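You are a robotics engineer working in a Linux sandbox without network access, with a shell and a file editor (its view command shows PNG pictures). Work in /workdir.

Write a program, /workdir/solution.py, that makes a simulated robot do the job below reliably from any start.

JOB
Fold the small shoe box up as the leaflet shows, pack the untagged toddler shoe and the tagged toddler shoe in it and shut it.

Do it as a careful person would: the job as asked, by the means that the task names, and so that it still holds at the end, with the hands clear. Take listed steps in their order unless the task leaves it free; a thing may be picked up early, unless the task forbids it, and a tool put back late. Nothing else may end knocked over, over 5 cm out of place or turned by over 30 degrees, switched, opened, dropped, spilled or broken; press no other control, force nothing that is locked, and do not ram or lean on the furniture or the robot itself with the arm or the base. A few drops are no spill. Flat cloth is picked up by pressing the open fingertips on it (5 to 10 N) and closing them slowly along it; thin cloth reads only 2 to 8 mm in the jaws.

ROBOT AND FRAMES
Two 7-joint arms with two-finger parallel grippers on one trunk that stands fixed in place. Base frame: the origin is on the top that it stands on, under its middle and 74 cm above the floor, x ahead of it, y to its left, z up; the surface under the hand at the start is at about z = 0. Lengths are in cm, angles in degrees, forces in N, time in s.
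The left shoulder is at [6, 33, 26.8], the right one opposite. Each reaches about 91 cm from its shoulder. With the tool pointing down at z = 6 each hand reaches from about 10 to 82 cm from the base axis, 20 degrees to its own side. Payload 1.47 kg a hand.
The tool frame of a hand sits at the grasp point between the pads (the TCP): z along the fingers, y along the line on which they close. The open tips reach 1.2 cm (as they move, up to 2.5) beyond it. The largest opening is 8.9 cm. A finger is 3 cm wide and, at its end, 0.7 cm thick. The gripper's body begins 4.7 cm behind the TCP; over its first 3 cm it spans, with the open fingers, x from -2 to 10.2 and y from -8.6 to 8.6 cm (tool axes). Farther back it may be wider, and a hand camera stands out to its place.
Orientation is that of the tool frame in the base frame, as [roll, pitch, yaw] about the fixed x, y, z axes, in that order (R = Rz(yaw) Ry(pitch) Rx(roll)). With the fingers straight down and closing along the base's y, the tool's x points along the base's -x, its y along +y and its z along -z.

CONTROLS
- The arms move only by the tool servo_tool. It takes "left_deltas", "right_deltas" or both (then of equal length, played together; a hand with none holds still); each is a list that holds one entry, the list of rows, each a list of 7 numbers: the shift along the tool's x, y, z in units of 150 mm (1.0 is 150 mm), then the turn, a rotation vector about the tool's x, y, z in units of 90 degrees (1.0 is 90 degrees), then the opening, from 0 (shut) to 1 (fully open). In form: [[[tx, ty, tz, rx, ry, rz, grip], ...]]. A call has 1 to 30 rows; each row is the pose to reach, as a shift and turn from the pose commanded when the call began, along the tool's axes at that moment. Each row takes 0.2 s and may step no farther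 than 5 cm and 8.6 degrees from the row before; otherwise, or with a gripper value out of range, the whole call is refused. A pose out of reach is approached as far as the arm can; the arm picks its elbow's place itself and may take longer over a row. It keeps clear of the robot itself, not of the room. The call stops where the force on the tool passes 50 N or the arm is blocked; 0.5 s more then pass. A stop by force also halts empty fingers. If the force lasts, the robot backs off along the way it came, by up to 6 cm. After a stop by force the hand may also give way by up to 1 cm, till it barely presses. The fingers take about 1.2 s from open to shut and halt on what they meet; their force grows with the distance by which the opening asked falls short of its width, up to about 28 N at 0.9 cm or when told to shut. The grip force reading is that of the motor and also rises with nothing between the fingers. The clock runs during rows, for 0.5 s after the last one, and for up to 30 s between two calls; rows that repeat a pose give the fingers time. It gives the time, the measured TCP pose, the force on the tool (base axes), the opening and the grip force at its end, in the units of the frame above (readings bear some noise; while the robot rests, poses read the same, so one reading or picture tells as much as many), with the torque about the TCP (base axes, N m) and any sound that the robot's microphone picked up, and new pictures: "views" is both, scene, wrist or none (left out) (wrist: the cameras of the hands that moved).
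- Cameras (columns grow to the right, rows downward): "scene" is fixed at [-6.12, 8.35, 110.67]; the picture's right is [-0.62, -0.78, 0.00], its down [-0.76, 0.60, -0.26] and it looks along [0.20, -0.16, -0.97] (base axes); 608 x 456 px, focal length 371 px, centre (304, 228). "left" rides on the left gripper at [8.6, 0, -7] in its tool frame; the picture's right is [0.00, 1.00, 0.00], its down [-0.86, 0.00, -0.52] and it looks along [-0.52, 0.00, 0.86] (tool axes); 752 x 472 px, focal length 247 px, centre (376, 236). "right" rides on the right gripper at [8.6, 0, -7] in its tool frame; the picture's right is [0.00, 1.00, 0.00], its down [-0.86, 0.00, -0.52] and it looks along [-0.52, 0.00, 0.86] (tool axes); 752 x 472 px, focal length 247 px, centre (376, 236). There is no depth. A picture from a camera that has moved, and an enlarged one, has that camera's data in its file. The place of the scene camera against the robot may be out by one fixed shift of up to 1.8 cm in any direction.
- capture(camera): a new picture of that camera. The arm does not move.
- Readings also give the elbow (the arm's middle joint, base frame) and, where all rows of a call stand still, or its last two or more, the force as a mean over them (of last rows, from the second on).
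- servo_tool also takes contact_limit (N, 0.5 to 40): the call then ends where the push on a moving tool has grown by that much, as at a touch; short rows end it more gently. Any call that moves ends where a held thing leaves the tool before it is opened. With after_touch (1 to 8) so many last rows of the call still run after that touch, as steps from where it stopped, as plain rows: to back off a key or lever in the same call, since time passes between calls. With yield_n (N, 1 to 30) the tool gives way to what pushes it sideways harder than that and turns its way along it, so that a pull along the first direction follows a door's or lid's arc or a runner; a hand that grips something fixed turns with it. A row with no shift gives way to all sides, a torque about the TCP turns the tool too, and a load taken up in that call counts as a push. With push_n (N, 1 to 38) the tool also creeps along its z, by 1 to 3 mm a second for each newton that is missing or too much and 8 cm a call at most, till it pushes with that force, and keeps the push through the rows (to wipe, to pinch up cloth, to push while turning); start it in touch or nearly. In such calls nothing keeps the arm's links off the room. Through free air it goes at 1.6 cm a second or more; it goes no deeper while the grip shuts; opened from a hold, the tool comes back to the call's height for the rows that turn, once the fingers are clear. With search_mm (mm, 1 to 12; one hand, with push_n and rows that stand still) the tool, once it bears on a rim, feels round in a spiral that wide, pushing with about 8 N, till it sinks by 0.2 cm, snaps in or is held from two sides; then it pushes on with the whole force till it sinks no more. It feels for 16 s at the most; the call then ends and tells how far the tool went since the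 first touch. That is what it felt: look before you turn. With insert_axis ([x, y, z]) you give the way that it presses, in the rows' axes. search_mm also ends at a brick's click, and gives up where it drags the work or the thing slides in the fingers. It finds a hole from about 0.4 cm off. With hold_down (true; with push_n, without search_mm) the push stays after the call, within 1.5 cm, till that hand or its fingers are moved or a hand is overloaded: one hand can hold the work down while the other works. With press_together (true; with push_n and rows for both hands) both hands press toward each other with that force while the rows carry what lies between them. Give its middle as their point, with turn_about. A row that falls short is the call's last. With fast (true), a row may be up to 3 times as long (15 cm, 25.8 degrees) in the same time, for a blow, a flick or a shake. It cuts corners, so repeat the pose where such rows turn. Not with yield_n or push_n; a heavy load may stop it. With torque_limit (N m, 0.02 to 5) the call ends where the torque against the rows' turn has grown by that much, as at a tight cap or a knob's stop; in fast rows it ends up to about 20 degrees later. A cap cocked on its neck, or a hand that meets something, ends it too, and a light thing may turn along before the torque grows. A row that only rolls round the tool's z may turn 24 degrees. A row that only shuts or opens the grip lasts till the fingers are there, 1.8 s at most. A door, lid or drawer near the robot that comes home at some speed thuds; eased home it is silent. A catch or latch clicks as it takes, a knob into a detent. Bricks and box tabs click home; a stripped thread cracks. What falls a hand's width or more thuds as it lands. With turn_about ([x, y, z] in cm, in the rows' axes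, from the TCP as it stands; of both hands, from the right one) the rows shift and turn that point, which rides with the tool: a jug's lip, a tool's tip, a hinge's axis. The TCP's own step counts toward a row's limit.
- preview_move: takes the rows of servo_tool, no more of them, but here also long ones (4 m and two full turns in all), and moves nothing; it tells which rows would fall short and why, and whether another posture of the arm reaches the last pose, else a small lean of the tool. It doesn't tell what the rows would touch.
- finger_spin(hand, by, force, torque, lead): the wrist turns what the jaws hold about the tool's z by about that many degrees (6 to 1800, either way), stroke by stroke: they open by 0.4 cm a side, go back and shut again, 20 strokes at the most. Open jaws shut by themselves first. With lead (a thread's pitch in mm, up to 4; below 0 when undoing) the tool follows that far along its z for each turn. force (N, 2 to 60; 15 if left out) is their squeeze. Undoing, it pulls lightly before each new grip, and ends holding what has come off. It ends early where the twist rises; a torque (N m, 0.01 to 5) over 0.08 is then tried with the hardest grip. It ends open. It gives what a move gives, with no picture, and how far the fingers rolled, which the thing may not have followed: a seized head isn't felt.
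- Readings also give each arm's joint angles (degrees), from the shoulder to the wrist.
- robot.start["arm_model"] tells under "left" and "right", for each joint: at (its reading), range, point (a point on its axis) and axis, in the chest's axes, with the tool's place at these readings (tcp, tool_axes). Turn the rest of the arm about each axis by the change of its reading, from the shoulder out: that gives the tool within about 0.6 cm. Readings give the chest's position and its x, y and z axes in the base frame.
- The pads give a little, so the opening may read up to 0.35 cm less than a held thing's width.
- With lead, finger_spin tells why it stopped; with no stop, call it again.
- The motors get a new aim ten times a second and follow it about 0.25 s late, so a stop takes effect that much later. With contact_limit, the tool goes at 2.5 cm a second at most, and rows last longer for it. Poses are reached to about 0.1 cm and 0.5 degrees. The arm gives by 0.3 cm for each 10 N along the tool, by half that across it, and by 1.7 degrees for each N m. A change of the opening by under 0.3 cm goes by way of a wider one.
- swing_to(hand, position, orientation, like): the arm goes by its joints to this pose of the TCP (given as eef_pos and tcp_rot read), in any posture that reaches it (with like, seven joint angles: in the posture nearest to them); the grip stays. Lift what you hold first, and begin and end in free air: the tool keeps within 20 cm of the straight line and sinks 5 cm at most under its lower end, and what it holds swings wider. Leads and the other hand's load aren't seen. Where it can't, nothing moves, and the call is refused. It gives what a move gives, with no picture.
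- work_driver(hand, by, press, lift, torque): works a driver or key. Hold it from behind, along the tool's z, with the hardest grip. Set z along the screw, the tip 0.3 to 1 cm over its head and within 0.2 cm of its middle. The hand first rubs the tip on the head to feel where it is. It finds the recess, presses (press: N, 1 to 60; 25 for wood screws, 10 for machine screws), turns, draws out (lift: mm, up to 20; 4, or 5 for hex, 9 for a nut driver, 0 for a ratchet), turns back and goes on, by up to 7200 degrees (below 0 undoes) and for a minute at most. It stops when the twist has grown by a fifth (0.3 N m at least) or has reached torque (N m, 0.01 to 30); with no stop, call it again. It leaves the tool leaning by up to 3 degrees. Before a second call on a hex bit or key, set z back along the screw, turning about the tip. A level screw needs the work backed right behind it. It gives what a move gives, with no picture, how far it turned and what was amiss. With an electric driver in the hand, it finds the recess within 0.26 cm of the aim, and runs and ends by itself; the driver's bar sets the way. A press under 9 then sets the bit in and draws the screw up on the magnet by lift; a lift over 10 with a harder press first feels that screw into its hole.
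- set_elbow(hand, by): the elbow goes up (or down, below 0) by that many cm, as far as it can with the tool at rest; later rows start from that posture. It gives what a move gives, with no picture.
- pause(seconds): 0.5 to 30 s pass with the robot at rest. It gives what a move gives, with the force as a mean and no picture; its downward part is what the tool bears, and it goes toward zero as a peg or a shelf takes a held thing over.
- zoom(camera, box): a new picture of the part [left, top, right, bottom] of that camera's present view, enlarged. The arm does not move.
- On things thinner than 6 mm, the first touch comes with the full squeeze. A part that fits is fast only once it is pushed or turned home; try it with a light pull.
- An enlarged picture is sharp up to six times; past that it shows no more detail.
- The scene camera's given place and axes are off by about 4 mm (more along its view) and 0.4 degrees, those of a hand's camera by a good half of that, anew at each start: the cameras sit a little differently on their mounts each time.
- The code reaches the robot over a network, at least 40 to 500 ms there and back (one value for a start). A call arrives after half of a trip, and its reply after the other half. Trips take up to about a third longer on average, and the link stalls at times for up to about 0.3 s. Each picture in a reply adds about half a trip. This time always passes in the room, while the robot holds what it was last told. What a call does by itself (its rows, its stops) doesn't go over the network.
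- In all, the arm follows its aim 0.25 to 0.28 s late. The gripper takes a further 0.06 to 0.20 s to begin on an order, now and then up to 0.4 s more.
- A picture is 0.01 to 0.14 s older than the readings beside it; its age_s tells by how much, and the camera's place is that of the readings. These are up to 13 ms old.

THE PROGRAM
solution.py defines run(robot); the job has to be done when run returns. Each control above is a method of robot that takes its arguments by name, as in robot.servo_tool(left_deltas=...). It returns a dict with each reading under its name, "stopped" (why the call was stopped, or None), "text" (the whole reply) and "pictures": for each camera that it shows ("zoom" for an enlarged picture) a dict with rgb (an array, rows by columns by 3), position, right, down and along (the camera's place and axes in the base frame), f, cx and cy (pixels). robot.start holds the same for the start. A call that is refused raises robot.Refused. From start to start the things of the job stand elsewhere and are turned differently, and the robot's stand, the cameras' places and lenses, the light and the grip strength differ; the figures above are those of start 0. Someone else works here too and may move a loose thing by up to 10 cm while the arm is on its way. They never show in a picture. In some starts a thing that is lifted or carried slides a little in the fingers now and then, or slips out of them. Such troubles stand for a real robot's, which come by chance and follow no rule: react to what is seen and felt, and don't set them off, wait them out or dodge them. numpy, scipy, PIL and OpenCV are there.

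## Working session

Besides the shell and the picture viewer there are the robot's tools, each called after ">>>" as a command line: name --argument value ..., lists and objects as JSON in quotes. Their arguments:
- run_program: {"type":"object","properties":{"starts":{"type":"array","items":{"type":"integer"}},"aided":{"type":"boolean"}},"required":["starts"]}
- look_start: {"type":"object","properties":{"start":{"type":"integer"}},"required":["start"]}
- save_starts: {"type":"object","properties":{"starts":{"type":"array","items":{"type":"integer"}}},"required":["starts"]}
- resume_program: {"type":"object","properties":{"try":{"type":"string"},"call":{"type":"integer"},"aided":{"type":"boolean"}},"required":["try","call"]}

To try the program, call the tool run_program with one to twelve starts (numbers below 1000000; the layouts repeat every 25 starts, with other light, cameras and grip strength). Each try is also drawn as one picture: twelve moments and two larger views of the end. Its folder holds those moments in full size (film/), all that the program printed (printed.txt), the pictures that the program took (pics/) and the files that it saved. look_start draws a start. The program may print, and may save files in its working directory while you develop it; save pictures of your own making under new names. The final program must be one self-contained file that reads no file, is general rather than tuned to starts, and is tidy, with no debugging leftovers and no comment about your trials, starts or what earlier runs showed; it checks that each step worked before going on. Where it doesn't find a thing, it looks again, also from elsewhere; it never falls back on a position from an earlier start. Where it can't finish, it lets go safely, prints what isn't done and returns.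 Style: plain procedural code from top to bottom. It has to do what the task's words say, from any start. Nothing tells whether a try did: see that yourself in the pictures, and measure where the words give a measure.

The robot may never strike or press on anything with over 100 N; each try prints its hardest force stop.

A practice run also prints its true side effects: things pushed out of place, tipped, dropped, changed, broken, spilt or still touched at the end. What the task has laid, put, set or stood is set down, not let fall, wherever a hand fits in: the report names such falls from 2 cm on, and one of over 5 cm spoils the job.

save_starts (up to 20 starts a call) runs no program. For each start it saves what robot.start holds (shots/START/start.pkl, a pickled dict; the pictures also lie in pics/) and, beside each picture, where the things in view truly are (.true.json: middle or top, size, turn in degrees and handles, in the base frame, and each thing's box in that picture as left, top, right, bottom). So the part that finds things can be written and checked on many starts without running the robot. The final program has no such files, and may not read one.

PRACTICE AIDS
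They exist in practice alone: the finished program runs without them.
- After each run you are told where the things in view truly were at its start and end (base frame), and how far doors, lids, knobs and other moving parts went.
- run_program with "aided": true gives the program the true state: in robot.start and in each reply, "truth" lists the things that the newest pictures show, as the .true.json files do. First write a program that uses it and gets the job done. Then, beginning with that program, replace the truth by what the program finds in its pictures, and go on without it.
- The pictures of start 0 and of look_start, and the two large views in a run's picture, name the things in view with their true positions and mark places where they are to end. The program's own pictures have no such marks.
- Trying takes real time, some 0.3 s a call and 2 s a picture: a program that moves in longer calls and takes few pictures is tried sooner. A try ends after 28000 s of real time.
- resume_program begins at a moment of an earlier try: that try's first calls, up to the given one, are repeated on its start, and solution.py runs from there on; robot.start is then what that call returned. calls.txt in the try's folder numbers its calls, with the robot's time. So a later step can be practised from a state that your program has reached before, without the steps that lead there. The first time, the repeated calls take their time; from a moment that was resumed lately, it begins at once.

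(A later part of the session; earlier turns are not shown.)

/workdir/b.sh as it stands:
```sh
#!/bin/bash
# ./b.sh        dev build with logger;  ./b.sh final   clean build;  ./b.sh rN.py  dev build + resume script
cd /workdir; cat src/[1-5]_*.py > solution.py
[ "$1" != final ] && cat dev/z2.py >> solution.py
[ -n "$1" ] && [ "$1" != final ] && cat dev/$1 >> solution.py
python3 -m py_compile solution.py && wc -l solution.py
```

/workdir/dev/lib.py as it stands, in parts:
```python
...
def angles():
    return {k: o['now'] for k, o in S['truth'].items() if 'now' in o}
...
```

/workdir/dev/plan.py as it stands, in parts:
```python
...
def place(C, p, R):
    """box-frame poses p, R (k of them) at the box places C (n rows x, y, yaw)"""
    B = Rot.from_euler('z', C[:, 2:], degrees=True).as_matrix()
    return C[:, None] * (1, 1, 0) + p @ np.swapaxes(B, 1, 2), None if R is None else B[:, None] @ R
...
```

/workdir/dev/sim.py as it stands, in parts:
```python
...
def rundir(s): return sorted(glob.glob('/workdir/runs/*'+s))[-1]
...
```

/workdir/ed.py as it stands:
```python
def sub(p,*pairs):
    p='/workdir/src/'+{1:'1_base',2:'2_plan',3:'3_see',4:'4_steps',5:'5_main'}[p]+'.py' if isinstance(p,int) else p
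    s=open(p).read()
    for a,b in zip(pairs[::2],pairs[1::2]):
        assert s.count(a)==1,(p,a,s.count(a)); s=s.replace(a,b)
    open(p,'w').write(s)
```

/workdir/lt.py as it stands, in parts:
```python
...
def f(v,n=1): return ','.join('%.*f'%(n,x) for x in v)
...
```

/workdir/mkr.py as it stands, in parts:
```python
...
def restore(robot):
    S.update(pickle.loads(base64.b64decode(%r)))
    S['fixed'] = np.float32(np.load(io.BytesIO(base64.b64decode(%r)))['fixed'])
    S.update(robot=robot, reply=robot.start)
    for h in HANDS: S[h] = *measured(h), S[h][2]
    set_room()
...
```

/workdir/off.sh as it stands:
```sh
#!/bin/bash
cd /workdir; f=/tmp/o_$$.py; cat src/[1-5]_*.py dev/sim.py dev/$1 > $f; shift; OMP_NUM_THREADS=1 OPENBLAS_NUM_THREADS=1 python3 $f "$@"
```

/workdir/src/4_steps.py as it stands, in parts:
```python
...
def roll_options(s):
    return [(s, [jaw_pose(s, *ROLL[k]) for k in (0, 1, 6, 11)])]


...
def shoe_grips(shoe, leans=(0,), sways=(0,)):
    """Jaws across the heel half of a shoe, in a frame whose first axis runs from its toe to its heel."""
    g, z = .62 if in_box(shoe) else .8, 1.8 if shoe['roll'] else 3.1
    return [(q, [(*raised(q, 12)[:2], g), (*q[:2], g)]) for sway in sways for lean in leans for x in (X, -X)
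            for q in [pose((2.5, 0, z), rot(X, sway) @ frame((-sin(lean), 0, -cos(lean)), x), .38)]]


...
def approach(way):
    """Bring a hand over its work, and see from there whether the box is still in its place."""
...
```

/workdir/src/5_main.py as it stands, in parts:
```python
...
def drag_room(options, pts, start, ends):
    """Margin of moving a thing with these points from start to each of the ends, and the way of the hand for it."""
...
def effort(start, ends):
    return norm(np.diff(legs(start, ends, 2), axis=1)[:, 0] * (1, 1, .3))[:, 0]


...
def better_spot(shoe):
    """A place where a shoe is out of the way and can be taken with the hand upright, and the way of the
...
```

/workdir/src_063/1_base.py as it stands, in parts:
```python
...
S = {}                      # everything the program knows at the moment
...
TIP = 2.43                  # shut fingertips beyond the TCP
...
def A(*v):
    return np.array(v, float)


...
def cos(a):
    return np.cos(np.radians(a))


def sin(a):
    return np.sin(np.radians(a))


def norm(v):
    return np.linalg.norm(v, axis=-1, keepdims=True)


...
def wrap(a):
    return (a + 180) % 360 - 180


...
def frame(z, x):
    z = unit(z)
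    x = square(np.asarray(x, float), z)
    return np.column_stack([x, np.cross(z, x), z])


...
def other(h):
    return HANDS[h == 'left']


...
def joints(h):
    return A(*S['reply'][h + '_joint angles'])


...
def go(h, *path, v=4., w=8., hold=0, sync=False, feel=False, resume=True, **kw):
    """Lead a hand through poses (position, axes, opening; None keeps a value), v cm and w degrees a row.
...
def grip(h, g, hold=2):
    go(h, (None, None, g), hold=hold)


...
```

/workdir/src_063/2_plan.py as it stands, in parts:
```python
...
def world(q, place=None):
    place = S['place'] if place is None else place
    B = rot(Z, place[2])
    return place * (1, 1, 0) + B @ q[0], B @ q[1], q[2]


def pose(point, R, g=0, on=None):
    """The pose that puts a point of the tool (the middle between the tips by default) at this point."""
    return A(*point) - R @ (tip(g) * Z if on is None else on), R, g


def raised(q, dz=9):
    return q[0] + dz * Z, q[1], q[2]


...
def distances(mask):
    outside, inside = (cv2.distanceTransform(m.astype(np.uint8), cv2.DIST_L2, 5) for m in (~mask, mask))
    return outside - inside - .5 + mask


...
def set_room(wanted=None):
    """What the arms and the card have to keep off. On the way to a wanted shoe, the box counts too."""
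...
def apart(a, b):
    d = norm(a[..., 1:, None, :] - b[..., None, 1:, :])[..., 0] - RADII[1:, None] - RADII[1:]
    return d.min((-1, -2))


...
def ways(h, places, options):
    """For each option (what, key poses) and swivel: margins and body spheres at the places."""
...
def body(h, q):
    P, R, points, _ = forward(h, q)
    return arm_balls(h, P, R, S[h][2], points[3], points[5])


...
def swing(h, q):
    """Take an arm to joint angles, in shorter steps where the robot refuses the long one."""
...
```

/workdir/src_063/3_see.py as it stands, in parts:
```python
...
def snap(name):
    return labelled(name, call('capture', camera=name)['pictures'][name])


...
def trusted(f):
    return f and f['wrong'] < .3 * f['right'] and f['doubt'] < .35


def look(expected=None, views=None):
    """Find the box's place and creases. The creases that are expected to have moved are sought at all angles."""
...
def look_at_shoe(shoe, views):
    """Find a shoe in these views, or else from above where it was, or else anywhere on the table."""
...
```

>>> resume_program --try "063_start16" --call 456 --aided true

```text
start 16: the program ran to its end; ended at 1075 s after 133 calls; force stops 0; side effects: none; picture: runs/065_start16/film.png
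truly, at the start (base frame, cm): small shoe box middle [9.9, 14.4, 0.1], turned -91.0 degrees; untagged toddler shoe middle [29.5, 39.5, 2.6], turned -13.0 degrees; tagged toddler shoe middle [20.9, -26.8, 2.6], turned 100.0 degrees; packed blue carton middle [54.7, 51.5, 11.0], turned -92.0 degrees; small shoe box tuck flap middle [36.1, 13.9, 0.1], turned to -0.0 degrees (shut 90.0, open 0.0); small shoe box right lid wing middle [27.6, 4.4, 0.1], turned to 0.0 degrees (shut 90.0, open 0.0); packed blue carton middle [54.5, 52.0, 3.7], turned -87.0 degrees; small shoe box lid middle [27.6, 14.1, 0.1], turned to -0.0 degrees (shut 90.0, open 0.0); small shoe box right back ear middle [18.5, 3.8, 0.1], turned to 0.0 degrees (shut 90.0, open 0.0); small shoe box back wall middle [18.9, 14.2, 0.1], turned to -0.0 degrees (shut 90.0, open 0.0); small shoe box left lid wing middle [27.9, 23.7, 0.1], turned to 0.0 degrees (shut 90.0, open 0.0); box leaflet middle [44.3, -28.3, 13.3], turned -96.0 degrees; small shoe box left back ear middle [18.9, 24.6, 0.1], turned to 0.0 degrees (shut 90.0, open 0.0); small shoe box right outer wall middle [9.8, 3.1, 0.1], turned to -0.0 degrees (shut 90.0, open 0.0); small shoe box right inner wall middle [9.7, -3.8, 0.1], turned to 0.0 degrees (shut 90.0, open 0.0)
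truly, at the end (base frame, cm): small shoe box middle [32.8, 27.7, 0.1], turned 101.0 degrees; untagged toddler shoe middle [27.1, 55.7, 2.6], turned -29.0 degrees; small shoe box inside top [32.4, 27.7, 0.2], turned 101.0 degrees; tagged toddler shoe middle [24.7, -17.8, 2.6], turned 122.0 degrees; small shoe box left wall top middle [34.3, 20.0, 6.5], turned to 86.7 degrees (shut 90.0, open 0.0); small shoe box left lid wing middle [29.6, 19.9, 12.4], turned to 94.8 degrees (shut 90.0, open 0.0); small shoe box right lid wing middle [26.8, 33.7, 12.4], turned to 95.5 degrees (shut 90.0, open 0.0); small shoe box left front ear middle [37.4, 20.7, 3.1], turned to 89.5 degrees (shut 90.0, open 0.0); small shoe box left inner wall middle [34.3, 20.3, 3.4], turned to 92.6 degrees (shut 90.0, open 0.0); small shoe box left outer wall middle [34.4, 19.8, 3.3], turned to 89.6 degrees (shut 90.0, open 0.0); small shoe box right wall top middle [31.2, 35.5, 6.5], turned to 86.0 degrees (shut 90.0, open 0.0); small shoe box left back ear middle [30.9, 19.3, 3.4], turned to 89.5 degrees (shut 90.0, open 0.0); small shoe box right front ear middle [34.3, 36.1, 3.1], turned to 89.5 degrees (shut 90.0, open 0.0); small shoe box front wall middle [38.4, 28.9, 3.3], turned to 90.1 degrees (shut 90.0, open 0.0); small shoe box right inner wall middle [31.3, 35.2, 3.4], turned to 93.3 degrees (shut 90.0, open 0.0); small shoe box right outer wall middle [31.2, 35.7, 3.3], turned to 89.6 degrees (shut 90.0, open 0.0)
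truly, parts that move: small shoe box tuck flap turns from 90 (shut) to 0 (open) degrees: -0 at the start, -0 to 71.2 on the way, 58.9 at the end; small shoe box right lid wing turns from 90 (shut) to 0 (open) degrees: 0 at the start, 0 to 142.2 on the way, 95.5 at the end; small shoe box lid turns from 90 (shut) to 0 (open) degrees: -0 at the start, -14.2 to -0 on the way, -1.5 at the end; small shoe box right back ear turns from 90 (shut) to 0 (open) degrees: 0 at the start, 0 to 92.9 on the way, 89.5 at the end; small shoe box back wall turns from 90 (shut) to 0 (open) degrees: -0 at the start, -0 to 91.8 on the way, 84 at the end; small shoe box left lid wing turns from 90 (shut) to 0 (open) degrees: 0 at the start, 0 to 153.3 on the way, 94.8 at the end; small shoe box left back ear turns from 90 (shut) to 0 (open) degrees: 0 at the start, 0 to 126.6 on the way, 89.5 at the end; small shoe box right outer wall turns from 90 (shut) to 0 (open) degrees: -0 at the start, -0 to 90.4 on the way, 89.6 at the end
11 True back=90 lid=-0 tuck=60 w+=97 w-=95 o+=90 o-=0 0
12 True back=90 lid=-0 tuck=60 w+=96 w-=95 o+=90 o-=39 0
13 True back=84 lid=-2 tuck=59 w+=96 w-=95 o+=90 o-=90 0
calls 133 pics 19 drags 1 cpu 32 []
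```

```bash
cd /workdir; cat runs/065_start16/log.txt | cut -c1-150; python3 lt.py 065_start16 16 52 lr back lid w+ be- o+ t+ i+ box | cut -c1-190
```

```text
2 t837 look 35.5,19.7,97.7 err(0.0,-0.1,0.2) r334 w13 d0.05 front=85/86 tuck=77/77 fe+=89/91 be+=92/93 w+=90/90 o+=39/40 i+=46/43 fe-=91/91 be-=94/93 
5 t842 arranged m2.1 [('l', 0), ('r', 0)] cpu0
11 t849   hover l 0.1,0.1,0.1 err(0.1,-0.1,0.2) r142 w2 d0.08
20 t861   hover r -0.1,-0.1,0.0 err(-0.0,-0.1,0.1) r127 w0 d0.07
41 t892   hover l 0.3,-0.1,1.9 err(-0.4,-0.1,-1.3) r36 w17 d0.39
49 t914   heard click, click
55 t920 look 35.3,19.8,94.3 err(-0.1,-0.2,0.5) r222 w10 d0.06 back=90/90 tuck=77/60 w+=95/97 o+=88/90 t+=87/87 i+=89/92
56 t923 arranged m2.8 [('r', 0), ('l', 0)] cpu0
60 t928   hover l 0.3,0.1,-0.4 err(0.0,-0.1,0.4) r69 w1 d0.09
67 t938   hover r -0.1,0.0,-0.2 err(-0.0,-0.1,0.1) r73 w12 d0.11
80 t960 look 35.3,19.9,94.1 err(-0.1,-0.1,0.4) r225 w23 d0.06 front=88/90 o-=39/39 i-=45/46
80 t960 drag l -4.0,-5.7,5.7 -> 32.8,26.4,101.4
87 t985   hover l -1.0,0.7,7.3 err(0.9,-0.7,-7.1) r47 w0 d0.16
95 t997 look 32.7,27.7,101.2 err(0.1,-0.1,-0.1) r82 w5 d0.14 tuck=73/61
98 t1016 arranged m0.1 [('r', 0), ('l', 0)] cpu27
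103 t1021   hover l -0.3,0.0,1.0 err(-0.1,-0.1,0.4) r69 w0 d0.10
111 t1032   hover r 0.0,-0.2,0.4 err(-0.2,-0.2,0.5) r95 w6 d0.13
117 t1043   hover r 0.0,-0.1,-0.4 err(-0.2,-0.2,0.4) r53 w17 d0.17
126 t1066   heard click, click
133 t1074 look 32.6,27.7,101.7 err(-0.2,-0.0,0.1) r168 w1 d0.06 back=85/84 o-=88/90 t-=96/87 i-=92/93
133 t1074 END
16 t857 sw l(4.0,-5.8,3.3) F(0,0,1) w0.2 r(-15.7,12.2,26.8) F(-0,1,-0) w0.0 back=0 lid=? w+=? be-=93 o+=40 t+=3 i+=43 box=0.0,0.0,0.1,0  
17 t859 sw l(4.0,-5.8,3.3) F(-0,0,-0) w0.2 r(-10.2,13.2,18.0) F(0,-0,0) w0.0 back=0 lid=? w+=? be-=93 o+=40 t+=3 i+=43 box=0.0,0.0,0.1,0  
18 t860 sw l(4.0,-5.8,3.3) F(-0,0,0) w0.2 r(-10.5,13.3,8.7) F(-0,0,-1) w0.0 back=0 lid=0 w+=? be-=93 o+=40 t+=3 i+=43 box=0.0,0.0,0.1,0  
19 t861 r2 l(4.0,-5.8,3.3) F(-1,-0,0) w0.2 r(-10.5,13.3,8.8) F(0,1,-1) w0.0 back=0 lid=0 w+=? be-=93 o+=40 t+=3 i+=43 box=0.0,0.0,0.1,0  
21 t863 r7 l(4.0,-5.8,3.3) F(-0,-0,0) w0.2 r(-10.5,13.5,1.6) F(-0,-0,-0) w0.0 back=0 lid=0 w+=? be-=93 o+=40 t+=3 i+=43 box=0.0,0.0,0.1,0  
22 t866 r12 l(4.0,-6.0,3.4) F(1,-5,-0) w0.2 r(-8.1,12.0,1.6) F(-1,7,2) w0.0 back=1 lid=-1 w+=? be-=98 o+=40 t+=3 i+=43 box=-0.1,-0.4,0.2,0  
23 t868 r3 l(4.0,-6.0,3.4) F(1,-3,-0) w0.2 r(-8.1,11.6,2.4) F(-0,4,-0) w0.0 back=7 lid=-2 w+=? be-=99 o+=40 t+=3 i+=43 box=-0.1,-0.4,0.2,1  
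24 t869 r3 l(4.0,-6.1,3.4) F(2,-5,0) w0.2 r(-8.1,11.2,3.1) F(-1,5,0) w0.0 back=13 lid=-4 w+=? be-=100 o+=40 t+=3 i+=43 box=-0.1,-0.6,0.3,1  
25 t870 r3 l(4.1,-6.1,3.4) F(0,-5,0) w0.2 r(-8.1,10.4,3.9) F(-1,5,2) w0.0 back=25 lid=-5 w+=? be-=101 o+=40 t+=3 i+=43 box=-0.1,-0.5,0.2,1  
26 t871 r3 l(4.0,-6.1,3.4) F(2,-6,-1) w0.2 r(-8.0,9.6,4.6) F(-2,6,4) w0.0 back=34 lid=-5 w+=? be-=103 o+=40 t+=3 i+=43 box=-0.1,-0.6,0.2,1  
27 t872 r3 l(4.1,-6.1,3.4) F(1,-5,-0) w0.2 r(-8.0,8.8,5.2) F(-1,5,5) w0.0 back=43 lid=-7 w+=? be-=104 o+=40 t+=3 i+=43 box=-0.1,-0.6,0.2,1  
28 t874 r3 l(4.1,-6.1,3.4) F(2,-6,0) w0.2 r(-7.9,7.9,5.7) F(-1,6,8) w0.0 back=52 lid=-10 w+=? be-=107 o+=40 t+=3 i+=43 box=-0.1,-0.6,0.2,1  
29 t875 r3 l(4.1,-6.1,3.4) F(1,-5,0) w0.2 r(-7.8,6.7,6.1) F(-2,5,12) w0.0 back=63 lid=-10 w+=? be-=111 o+=40 t+=3 i+=43 box=-0.1,-0.6,0.2,1  
30 t876 r3 l(4.1,-6.1,3.4) F(2,-5,-1) w0.2 r(-7.8,5.5,6.2) F(-2,2,12) w0.0 back=73 lid=-7 w+=? be-=114 o+=40 t+=3 i+=? box=-0.1,-0.6,0.2,1  
31 t878 r5 l(4.0,-6.1,3.4) F(1,-5,-0) w0.2 r(-7.9,4.4,6.1) F(0,1,13) w0.0 back=83 lid=-2 w+=? be-=116 o+=40 t+=3 i+=? box=-0.1,-0.6,0.2,1  
32 t879 r5 l(4.0,-6.0,3.4) F(1,-4,-0) w0.2 r(-7.9,3.7,6.0) F(-1,-1,12) w0.0 back=89 lid=-2 w+=? be-=118 o+=40 t+=3 i+=? box=-0.1,-0.5,0.2,1  
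33 t880 r4 l(4.0,-5.9,3.4) F(0,-4,0) w0.2 r(-7.9,3.4,5.9) F(-2,-0,12) w0.0 back=92 lid=-3 w+=? be-=118 o+=40 t+=? i+=? box=-0.1,-0.4,0.1,1  
34 t882 l3 l(4.0,-5.8,3.3) F(-0,-1,-0) w3.1 r(-7.9,3.4,5.9) F(-1,-1,12) w0.0 back=92 lid=-3 w+=? be-=118 o+=40 t+=? i+=? box=-0.1,-0.4,0.1,1  
35 t883 l3 l(4.0,-5.7,10.4) F(0,-0,-0) w3.1 r(-7.9,3.4,5.9) F(-1,-1,12) w0.0 back=92 lid=-3 w+=90 be-=118 o+=? t+=? i+=? box=-0.1,-0.4,0.1,1  
36 t885 l1 l(4.0,-5.7,11.5) F(0,-0,-0) w8.7 r(-7.9,3.4,5.9) F(-1,-1,12) w0.0 back=92 lid=-4 w+=90 be-=118 o+=? t+=? i+=? box=-0.1,-0.4,0.1,1  
37 t886 sw l(4.0,-5.6,22.6) F(-1,1,0) w8.8 r(-7.9,3.4,5.8) F(-1,-0,11) w0.0 back=92 lid=-3 w+=90 be-=119 o+=? t+=? i+=? box=-0.1,-0.4,0.1,1  
38 t889 sw l(23.2,1.9,24.8) F(0,-0,-0) w8.8 r(-7.9,3.4,5.8) F(-1,-1,11) w0.0 back=92 lid=-3 w+=90 be-=119 o+=? t+=? i+=? box=-0.1,-0.4,0.1,1  
39 t891 sw l(23.2,1.8,13.8) F(1,-0,0) w8.8 r(-7.9,3.4,5.8) F(-1,-1,11) w0.0 back=92 lid=-2 w+=? be-=119 o+=? t+=3 i+=43 box=-0.1,-0.4,0.1,1  
40 t892 l2 l(23.2,1.9,13.7) F(-0,-1,1) w8.8 r(-7.9,3.4,5.8) F(-1,-0,12) w0.0 back=92 lid=-2 w+=? be-=119 o+=? t+=3 i+=43 box=-0.1,-0.4,0.1,1  
42 t893 l5 l(23.2,1.8,5.8) F(1,0,1) w8.8 r(-7.9,3.4,5.8) F(-1,-1,10) w0.0 back=92 lid=-2 w+=? be-=119 o+=40 t+=3 i+=43 box=-0.1,-0.4,0.1,1  
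43 t898 l23 l(11.8,1.8,6.5) F(5,-1,5) w8.6 r(-7.9,3.4,5.8) F(-1,-1,11) w0.0 back=? lid=-4 w+=132 be-=121 o+=64 t+=6 i+=60 box=-0.3,-0.6,0.1,-1  
44 t903 l16 l(6.8,1.9,6.4) F(0,-1,0) w3.8 r(-7.9,3.4,5.8) F(-1,-1,10) w0.0 back=? lid=-3 w+=142 be-=126 o+=86 t+=8 i+=94 box=-0.3,-0.7,0.1,-1  
45 t906 l11 l(6.9,1.9,2.2) F(-1,-1,2) w3.0 r(-7.9,3.4,5.7) F(-2,-1,9) w0.0 back=90 lid=? w+=122 be-=127 o+=90 t+=17 i+=140 box=-0.3,-0.6,0.1,-1  
46 t909 l9 l(7.7,2.0,1.9) F(-1,1,1) w0.6 r(-7.9,3.4,5.7) F(-0,-1,9) w0.0 back=90 lid=? w+=110 be-=126 o+=90 t+=54 i+=125 box=-0.2,-0.5,0.1,0  
47 t911 l8 l(7.7,1.8,1.5) F(-1,4,13) w0.6 r(-7.9,3.4,5.7) F(-0,-1,9) w0.0 back=90 lid=? w+=110 be-=126 o+=90 t+=64 i+=116 box=-0.2,-0.5,0.1,-1  
48 t912 l4 l(7.8,1.8,1.3) F(-1,5,14) w0.6 r(-7.9,3.4,5.7) F(0,-1,9) w0.0 back=90 lid=? w+=111 be-=126 o+=90 t+=87 i+=94 box=-0.2,-0.5,0.1,-1  
49 t914 l5 l(7.7,1.7,1.2) F(0,6,21) w0.6 r(-7.9,3.4,5.7) F(0,-1,8) w0.0 back=90 lid=? w+=111 be-=126 o+=90 t+=88 i+=92 box=-0.2,-0.5,0.1,-1  click, click
50 t916 l9 l(7.8,1.9,2.1) F(1,0,0) w2.2 r(-7.9,3.4,5.7) F(-0,-1,8) w0.0 back=90 lid=? w+=109 be-=125 o+=90 t+=87 i+=92 box=-0.1,-0.4,0.1,0  
51 t918 l5 l(7.8,-1.5,9.4) F(0,-1,1) w2.2 r(-7.9,3.4,5.7) F(0,-0,8) w0.0 back=? lid=-1 w+=97 be-=125 o+=90 t+=87 i+=92 box=-0.1,-0.4,0.1,0  
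52 t919 r2 l(7.8,-1.5,9.3) F(-1,-0,1) w2.2 r(-8.1,3.8,7.9) F(-0,0,-0) w0.0 back=? lid=-0 w+=97 be-=93 o+=90 t+=87 i+=92 box=0.2,0.1,0.1,-4  
```

```bash
cd /workdir && python3 lt.py 065_start16 100 130 lr back lid tuck w- o- t- i- box | grep -v " sw " | cut -c1-190
```

```text
102 t1021 l2 l(7.7,-2.0,8.9) F(-0,0,0) w4.0 r(-33.0,11.5,35.8) F(1,-0,0) w5.4 back=90 lid=-0 tuck=61 w-=94 o-=37 t-=? i-=46 box=0.1,0.1,0.1,1  
104 t1022 l4 l(8.0,-1.7,3.0) F(0,0,0) w4.0 r(-33.0,11.5,35.8) F(1,0,0) w5.4 back=90 lid=-0 tuck=61 w-=94 o-=37 t-=? i-=? box=0.1,0.1,0.1,1  
105 t1024 l2 l(8.0,-1.7,3.0) F(-1,1,0) w1.8 r(-33.0,11.5,35.8) F(-0,0,-1) w5.4 back=90 lid=-0 tuck=61 w-=94 o-=37 t-=? i-=? box=0.1,0.1,0.1,1  
106 t1026 l4 l(8.0,-1.7,3.0) F(-0,-0,0) w0.7 r(-33.0,11.5,35.8) F(-0,0,-0) w5.4 back=90 lid=-0 tuck=61 w-=94 o-=37 t-=? i-=? box=0.1,0.1,0.1,1  
107 t1027 l4 l(8.0,-1.7,3.0) F(0,4,13) w0.7 r(-33.0,11.5,35.8) F(-0,-0,-0) w5.4 back=90 lid=-0 tuck=61 w-=94 o-=37 t-=? i-=? box=0.1,0.1,0.1,1  
108 t1029 r1 l(8.0,-1.7,3.0) F(0,4,13) w0.7 r(-33.1,11.5,35.5) F(0,-0,-0) w0.0 back=90 lid=-0 tuck=61 w-=94 o-=37 t-=? i-=? box=0.1,-0.0,0.1,1  
110 t1032 r2 l(8.0,-1.8,3.0) F(-0,2,13) w0.7 r(-3.9,-5.3,16.4) F(0,-0,0) w0.0 back=90 lid=-0 tuck=61 w-=94 o-=? t-=? i-=46 box=0.1,-0.0,0.1,1  
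112 t1036 r18 l(7.9,-1.8,3.0) F(0,2,12) w0.7 r(-4.0,7.6,16.3) F(-0,-1,-0) w0.0 back=84 lid=-14 tuck=37 w-=94 o-=? t-=? i-=? box=0.1,-0.0,0.1,1  
113 t1038 r8 l(7.9,-1.8,3.0) F(0,3,12) w0.7 r(-4.0,-5.4,16.4) F(-0,-1,-1) w0.0 back=84 lid=-2 tuck=59 w-=94 o-=? t-=? i-=46 box=0.1,-0.0,0.1,1  
114 t1040 r1 l(8.0,-1.8,3.0) F(-0,3,12) w0.7 r(-4.1,-5.4,17.3) F(-1,1,-1) w8.7 back=84 lid=-2 tuck=59 w-=94 o-=? t-=? i-=46 box=0.1,-0.0,0.1,1  
116 t1043 r2 l(7.9,-1.8,3.0) F(1,2,11) w0.7 r(-23.3,1.7,13.8) F(-0,-0,1) w8.9 back=84 lid=-2 tuck=? w-=? o-=? t-=-1 i-=46 box=0.1,-0.0,0.1,1  
118 t1045 r6 l(7.9,-1.8,3.0) F(0,2,12) w0.7 r(-23.3,1.7,5.6) F(-0,0,-1) w8.9 back=84 lid=-2 tuck=? w-=? o-=37 t-=-1 i-=46 box=0.1,-0.0,0.1,1  
119 t1051 r23 l(7.9,-1.9,3.0) F(0,1,10) w0.7 r(-11.8,1.9,6.4) F(0,-0,0) w8.9 back=84 lid=? tuck=? w-=153 o-=78 t-=4 i-=82 box=0.1,-0.1,0.1,1  
120 t1054 r16 l(7.9,-1.9,3.0) F(0,1,11) w0.7 r(-6.8,1.9,6.4) F(-1,0,0) w3.9 back=84 lid=-2 tuck=? w-=95 o-=87 t-=4 i-=96 box=0.1,-0.1,0.1,1  
121 t1057 r11 l(7.9,-1.9,3.0) F(2,2,10) w0.7 r(-6.8,1.9,2.2) F(0,0,1) w3.1 back=84 lid=? tuck=? w-=112 o-=90 t-=16 i-=138 box=0.1,-0.1,0.1,1  
122 t1060 r9 l(7.9,-1.9,3.0) F(0,2,11) w0.7 r(-7.8,1.9,1.9) F(2,-1,-0) w0.7 back=84 lid=? tuck=? w-=102 o-=90 t-=54 i-=125 box=0.1,-0.1,0.1,1  
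123 t1062 r8 l(7.9,-1.9,3.0) F(0,2,11) w0.7 r(-7.8,1.8,1.6) F(-1,2,8) w0.7 back=84 lid=? tuck=? w-=102 o-=90 t-=56 i-=124 box=0.1,-0.1,0.1,1  
124 t1063 r4 l(7.9,-1.9,3.0) F(-0,2,11) w0.7 r(-7.8,1.8,1.5) F(-4,3,12) w0.7 back=84 lid=? tuck=? w-=102 o-=90 t-=61 i-=119 box=0.1,-0.1,0.1,1  
125 t1065 r5 l(8.0,-1.9,3.0) F(1,1,11) w0.7 r(-7.8,1.7,1.3) F(-5,4,14) w0.7 back=84 lid=? tuck=? w-=103 o-=90 t-=86 i-=94 box=0.1,-0.1,0.1,1  
126 t1066 r4 l(8.0,-1.9,3.0) F(1,1,11) w0.7 r(-7.7,1.7,1.2) F(-7,5,18) w0.7 back=84 lid=? tuck=? w-=103 o-=90 t-=88 i-=92 box=0.1,-0.1,0.1,1  click, click
127 t1069 r10 l(7.9,-1.9,3.0) F(-1,1,11) w0.7 r(-7.8,1.9,2.2) F(-0,0,-0) w2.2 back=84 lid=? tuck=? w-=102 o-=90 t-=87 i-=93 box=0.1,-0.1,0.1,-0  
128 t1070 r5 l(7.9,-1.9,3.0) F(-2,2,11) w0.7 r(-7.8,-1.6,9.3) F(0,0,-1) w2.2 back=84 lid=? tuck=? w-=95 o-=90 t-=87 i-=93 box=0.1,-0.1,0.1,-0  
129 t1072 l3 l(7.9,-1.9,3.0) F(-0,0,0) w2.6 r(-7.8,-1.5,9.3) F(-0,-0,-0) w2.2 back=84 lid=? tuck=? w-=95 o-=90 t-=87 i-=93 box=-0.0,-0.1,0.1,-0  
130 t1073 l2 l(7.9,-1.7,5.6) F(0,-0,0) w2.6 r(-7.8,-1.5,9.3) F(-1,-0,0) w2.2 back=? lid=-2 tuck=? w-=95 o-=90 t-=87 i-=93 box=-0.0,-0.1,0.1,-0  
```

```bash
cd /workdir && python3 lt.py 065_start16 80 87 lr back lid box | cut -c1-170; python3 - <<'EOF'
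from ed import sub
sub(4,"5.25 + 1.4 * clear, 1.7)","5.5 + 1.2 * clear, 1.7)","start[0] + 1.5 * rot","start[0] + 1.3 * rot",
"short, missing = .3 + (angles[0] < 20)","short, missing = .25 + (angles[0] < 20)",
'''def tuck_push(s, v):
    """The rear edge of the shut fingers at v, as high as the tuck flap of the upright lid."""
    return pose((4 * s, v, 16.5), frame((0, sin(5), -cos(5)), -Y), 0, A(-1.5, 0, TIP))
''','''def tuck_options(s):
    """The rear edge of the shut fingers before and behind the place of the upright lid's tuck flap."""
    return [(None, [pose((u * s, v, 16.3), frame((-s * sin(out), sin(5), -cos(5)), -Y), 0, A(-1.5, 0, TIP)) for v in (-4, 10.5)])
            for u in (4, 2) for out in (0, 12)]
''',
'''def second_roll_options(s):
    return [(s, [tuck_push(s, -4), tuck_push(s, 9), *roll_options(s)[0][1]])]


''','',
'''def bend_lid_back(how, s):
    """Push the lid back by its tuck flap, so that its wing stays out of the way of the roll."""
    h, _ = approach(how['work'])
    go(h, world(tuck_push(s, 9)), v=1, hold=5)
    go(h, world(tuck_push(s, -4)), v=2, hold=1, sync=True)
    S['fold']['lid'] = -9
''','''def bend_lid_back(h, s):
    """Where there is room, push the lid back by its tuck flap, so that its wing stays out of the way of the roll."""
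    holder = body(other(h), joints(other(h)))
    room, way = max(((min(m[0], apart(balls, holder).min(), 1.5), way) for m, balls, way in ways(h, S['place'][None], tuck_options(s))),
                    key=lambda found: found[0])
    if room > 0:
        approach(way)
        go(h, world(way[2][1]), v=1, hold=5)
        go(h, world(way[2][0]), v=2, hold=1, sync=True)
        S['fold'].update(back=85, lid=-5)
''',
'''        if S['fold']['lid'] > -6:
            bend_lid_back(how, s)
''','''        bend_lid_back(how['work'][0], s)
''',
'''    S['fold']['back'] = 89
    try:''','''    S['fold']['back'] = 89 if s > 0 else loose
    try:''',
'''        elif f['wrong'] > max(25, .6 * f['right']):
            if S[other(h)][0][2] < 9:
''','''        elif trusted(f) or f['wrong'] > max(25, .6 * f['right']):
            if S[other(h)][0][2] < 9:
                if trusted(f):
                    S['place'] = f['place']
                    break
''',
'''            look(views=views + [snap(other(h))])
''','''            look(views=views + [snap(other(h))])
''')
sub(5,"second_roll_options(s)","roll_options(s)","'back': 88, 'lid': -5}","'back': 88, 'lid': -3, 'tuck': 61}",
'''    shoe['barred'] = [*shoe.get('barred', ()), q[1][:, 2]]      # unless the arm gets there, the next try leans otherwise
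''','''    shoe['barred'] = [*shoe.get('barred', ())[-1:], q[1][:, 2]]     # if this try fails, the next one leans otherwise
''',
'''    shoe['barred'] = []
    look_at_shoe(shoe, [snap(h)])
    set_room(shoe)
    if norm(S[h][0] - world(keys[0], shoe['place'])[0]) > 2.5 or abs(wrap(shoe['place'][2] - place[2])) > 20:
''','''    look_at_shoe(shoe, [snap(h)])
    set_room(shoe)
    if norm(S[h][0] - world(keys[0], shoe['place'])[0]) > 2.5 or abs(wrap(shoe['place'][2] - place[2])) > 20:
        shoe['barred'] = []
''',
'''        shoe['place'] = end
''','''        shoe.update(place=end, barred=[])
''',
'''    grips = shoe_grips(shoe, (0, 18, -18, 33, -33, 45, -45), (0, 15, -15, 25, -25, 34, -34, 45, -45))
    grips = [g for g in grips if all(g[0][1][:, 2] @ axis < cos(12) for axis in shoe.get('barred', ()))]
    room, how = drag_room(grips, pts, spots[0], spots[k])
    score = worth[k] + 8 * np.minimum(room - .5, 0) - effort(spots[0], spots[k]) / 50
    best = np.argmax(score)
    if score[best] > worth[0] + .7 and room[best] > -1:
        return spots[k[best]], how[best]['work']
''','''    leans = 0, 18, -18, 33, -33, 45, -45
    firm = shoe_grips(shoe, leans, (0, 15, -15, 25, -25))
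    toe = [(pose((-2, 0, 1.6), q[1], .5), [raised(low, 12), low]) for q, _ in firm for low in [(pose((-2, 0, 1.6), q[1], .5)[0], q[1], .85)]]
    for grips, enough in ((firm, .2), (toe + shoe_grips(shoe, leans, (34, -34)), 0), (firm + toe + shoe_grips(shoe, leans, (34, -34, 45, -45)), -1)):
        grips = [g for g in grips if all(g[0][1][:, 2] @ axis < cos(12) for axis in shoe.get('barred', ()))]
        room, how = drag_room(grips, pts, spots[0], spots[k])
        score = worth[k] + 8 * np.minimum(room - .5, 0) - effort(spots[0], spots[k]) / 50
        best = np.argmax(score)
        if worth[k].max() < worth[0] + .7:
            break
        if score[best] > worth[0] + .7 and room[best] > enough:
            return spots[k[best]], how[best]['work']
''')
sub(3,"S['table'] = (x > 2) &","S['table'] = (x > -3) &")
sub(5,"RANDOM.uniform((5, -70, -180)","RANDOM.uniform((9, -70, -180)",
"    keep = (distances(S['table'])[i[:, 0], i[:, 1]] < -7)","    keep = (distances(S['table'])[i[:, 0], i[:, 1]] < -7)")
sub(3,'''        for fold in (after, before)[:1 + bool(expected)]:
''','''        partly = {k: .75 * before[k] + .25 * after[k] for k in after}
        for fold in (after, before, partly)[:1 + bool(expected) * (1 + (attempt > 1))]:
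''')
EOF
cat > dev/s20.py <<'EOF'
for run,n in (('063_start19',30),('062_start50',None)):
    d=rundir(run)
    ns=sorted(int(f[-8:-4]) for f in glob.glob(d+'/S0*.pkl'))[:2]
    for k,n in enumerate(ns):
        restore(d,n); shoe=S['shoes'][k]; set_room(shoe); t=time.time(); r=better_spot(shoe)
        print(run,k,shoe['place'].round(1), r and (r[0].round(0), r[1][0], r[1][1][0].round(1), r[1][1][1][:,2].round(2)), round(time.time()-t,1))
EOF
timeout 100 ./off.sh s20.py
```

```text
81 t976 sw l(3.1,-5.8,12.1) F(-0,-0,-0) w2.7 r(-26.3,9.4,35.8) F(-0,1,-0) w5.4 back=90 lid=-0 box=0.1,-0.1,0.1,-0  
82 t978 l1 l(3.6,-5.8,13.3) F(-0,0,-0) w8.9 r(-26.3,9.4,35.8) F(0,-0,0) w5.4 back=90 lid=-1 box=0.8,0.8,0.2,7  
83 t980 sw l(11.0,-3.2,8.5) F(-0,-0,0) w8.9 r(-26.3,9.4,35.8) F(-1,1,-0) w5.4 back=90 lid=-1 box=0.8,0.8,0.1,7  
84 t982 sw l(-0.1,-12.4,13.3) F(-0,0,0) w8.9 r(-26.2,9.4,35.8) F(1,0,0) w5.4 back=? lid=-1 box=0.8,0.8,0.1,7  
85 t984 sw l(-4.0,-7.3,9.3) F(0,-0,1) w8.9 r(-26.2,9.4,35.8) F(-0,0,-0) w5.4 back=90 lid=-1 box=0.8,0.8,0.1,7  
86 t985 l2 l(-4.0,-7.3,9.3) F(0,0,0) w8.9 r(-26.2,9.4,35.8) F(0,-0,0) w5.4 back=90 lid=-1 box=0.8,0.8,0.1,7  
063_start19 0 [ 25.   49.6 258.5] (array([  15.,   62., -107.]), 'left', array([1.7, 0. , 5.4]), array([ 0.3,  0. , -0.9])) 1.2
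063_start19 1 [  1.7 -18.9 266.7] (array([  14.,   -9., -110.]), 'right', array([0.8, 0.7, 4.7]), array([ 0.7, -0.3, -0.6])) 0.7
062_start50 0 [ 7.2 18.7 47.8] (array([30., 38., 58.]), 'left', array([ 2.5, -1.4,  5.1]), array([ 0. ,  0.6, -0.8])) 1.1
062_start50 1 [ 21.1 -38.5  54.1] (array([ 25., -49.,  52.]), 'right', array([3.8, 0.5, 5.1]), array([-0.5, -0.2, -0.8])) 2.1
```

```bash
cd /workdir && python3 - <<'EOF'
from ed import sub
sub(2,'''    if abs(goal[2] - S[h][2]) > .01:
        grip(h, goal[2], 0)
''','''    if goal[2] < S[h][2] - .01:
        grip(h, goal[2], 0)
''','''            swing(h, q)


def way_balls''','''            swing(h, q)
    if goal[2] > S[h][2] + .01:
        grip(h, goal[2], 0)


def way_balls''')
EOF
head -12 dev/s14.py | cut -c1-160; (timeout 170 ./off.sh s3.py 1 8 2>&1 | tail -4 | cut -c1-200) & (timeout 170 ./off.sh s14.py 063 2>&1 | tail -12 | cut -c1-170); wait; ./b.sh
```

```text
d=rundir(sys.argv[1]); L=calls(d)
S.update(fold={},locked={},shoes=[],mounts=np.zeros(12),place=np.zeros(3),load=None); S['mounts known']=np.diag([25.]*12)
ns=[l['n'] for l in L if l['name']=='capture'][:int(sys.argv[2])]; print(ns)
V=[view_at(d,n) for n in ns]
T={t['name']:t for l in L[:40] for t in l['r'].get('truth',[]) or []}
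print({k:(v['centre'],v.get('yaw')) for k,v in T.items() if 'toddler' in k or k=='small shoe box'})
for k in range(5,len(V)+1):
    map_room(V[:k]); b=find_box(V[:k],{})
    print(k,[(s['place'],s['roll']) for s in S['shoes']],b and (b['place'],b['right'],b['wrong'],b['doubt']))
Traceback (most recent call last):
  File "/tmp/o_6650.py", line 1748, in <module>
    d=rundir(sys.argv[1]); L=calls(d)
  File "/tmp/o_6650.py", line 1741, in rundir
    def rundir(s): return sorted(glob.glob('/workdir/runs/*'+s))[-1]
                          ~~~~~~~~~~~~~~~~~~~~~~~~~~~~~~~~~~~~~~^^^^
IndexError: list index out of range
L 8 {l 18,14>34,38 L33} {r 21,-38>23,-50 L35}... front fe+. fe- be+ be- i-. i+. tuck w+ w- o+. o+ o-. o-:0.3@35,8,119 pack pack. shut | drags 9 108s
maxrss MB 226
1790 solution.py
```

```bash
cd /workdir && cp -r src src_066 && ./b.sh && ls -la solution.py && wc -l solution.py
```

```text
1790 solution.py
-rw-r--r-- 1 agent agent 81818 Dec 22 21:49 solution.py
1790 solution.py
```

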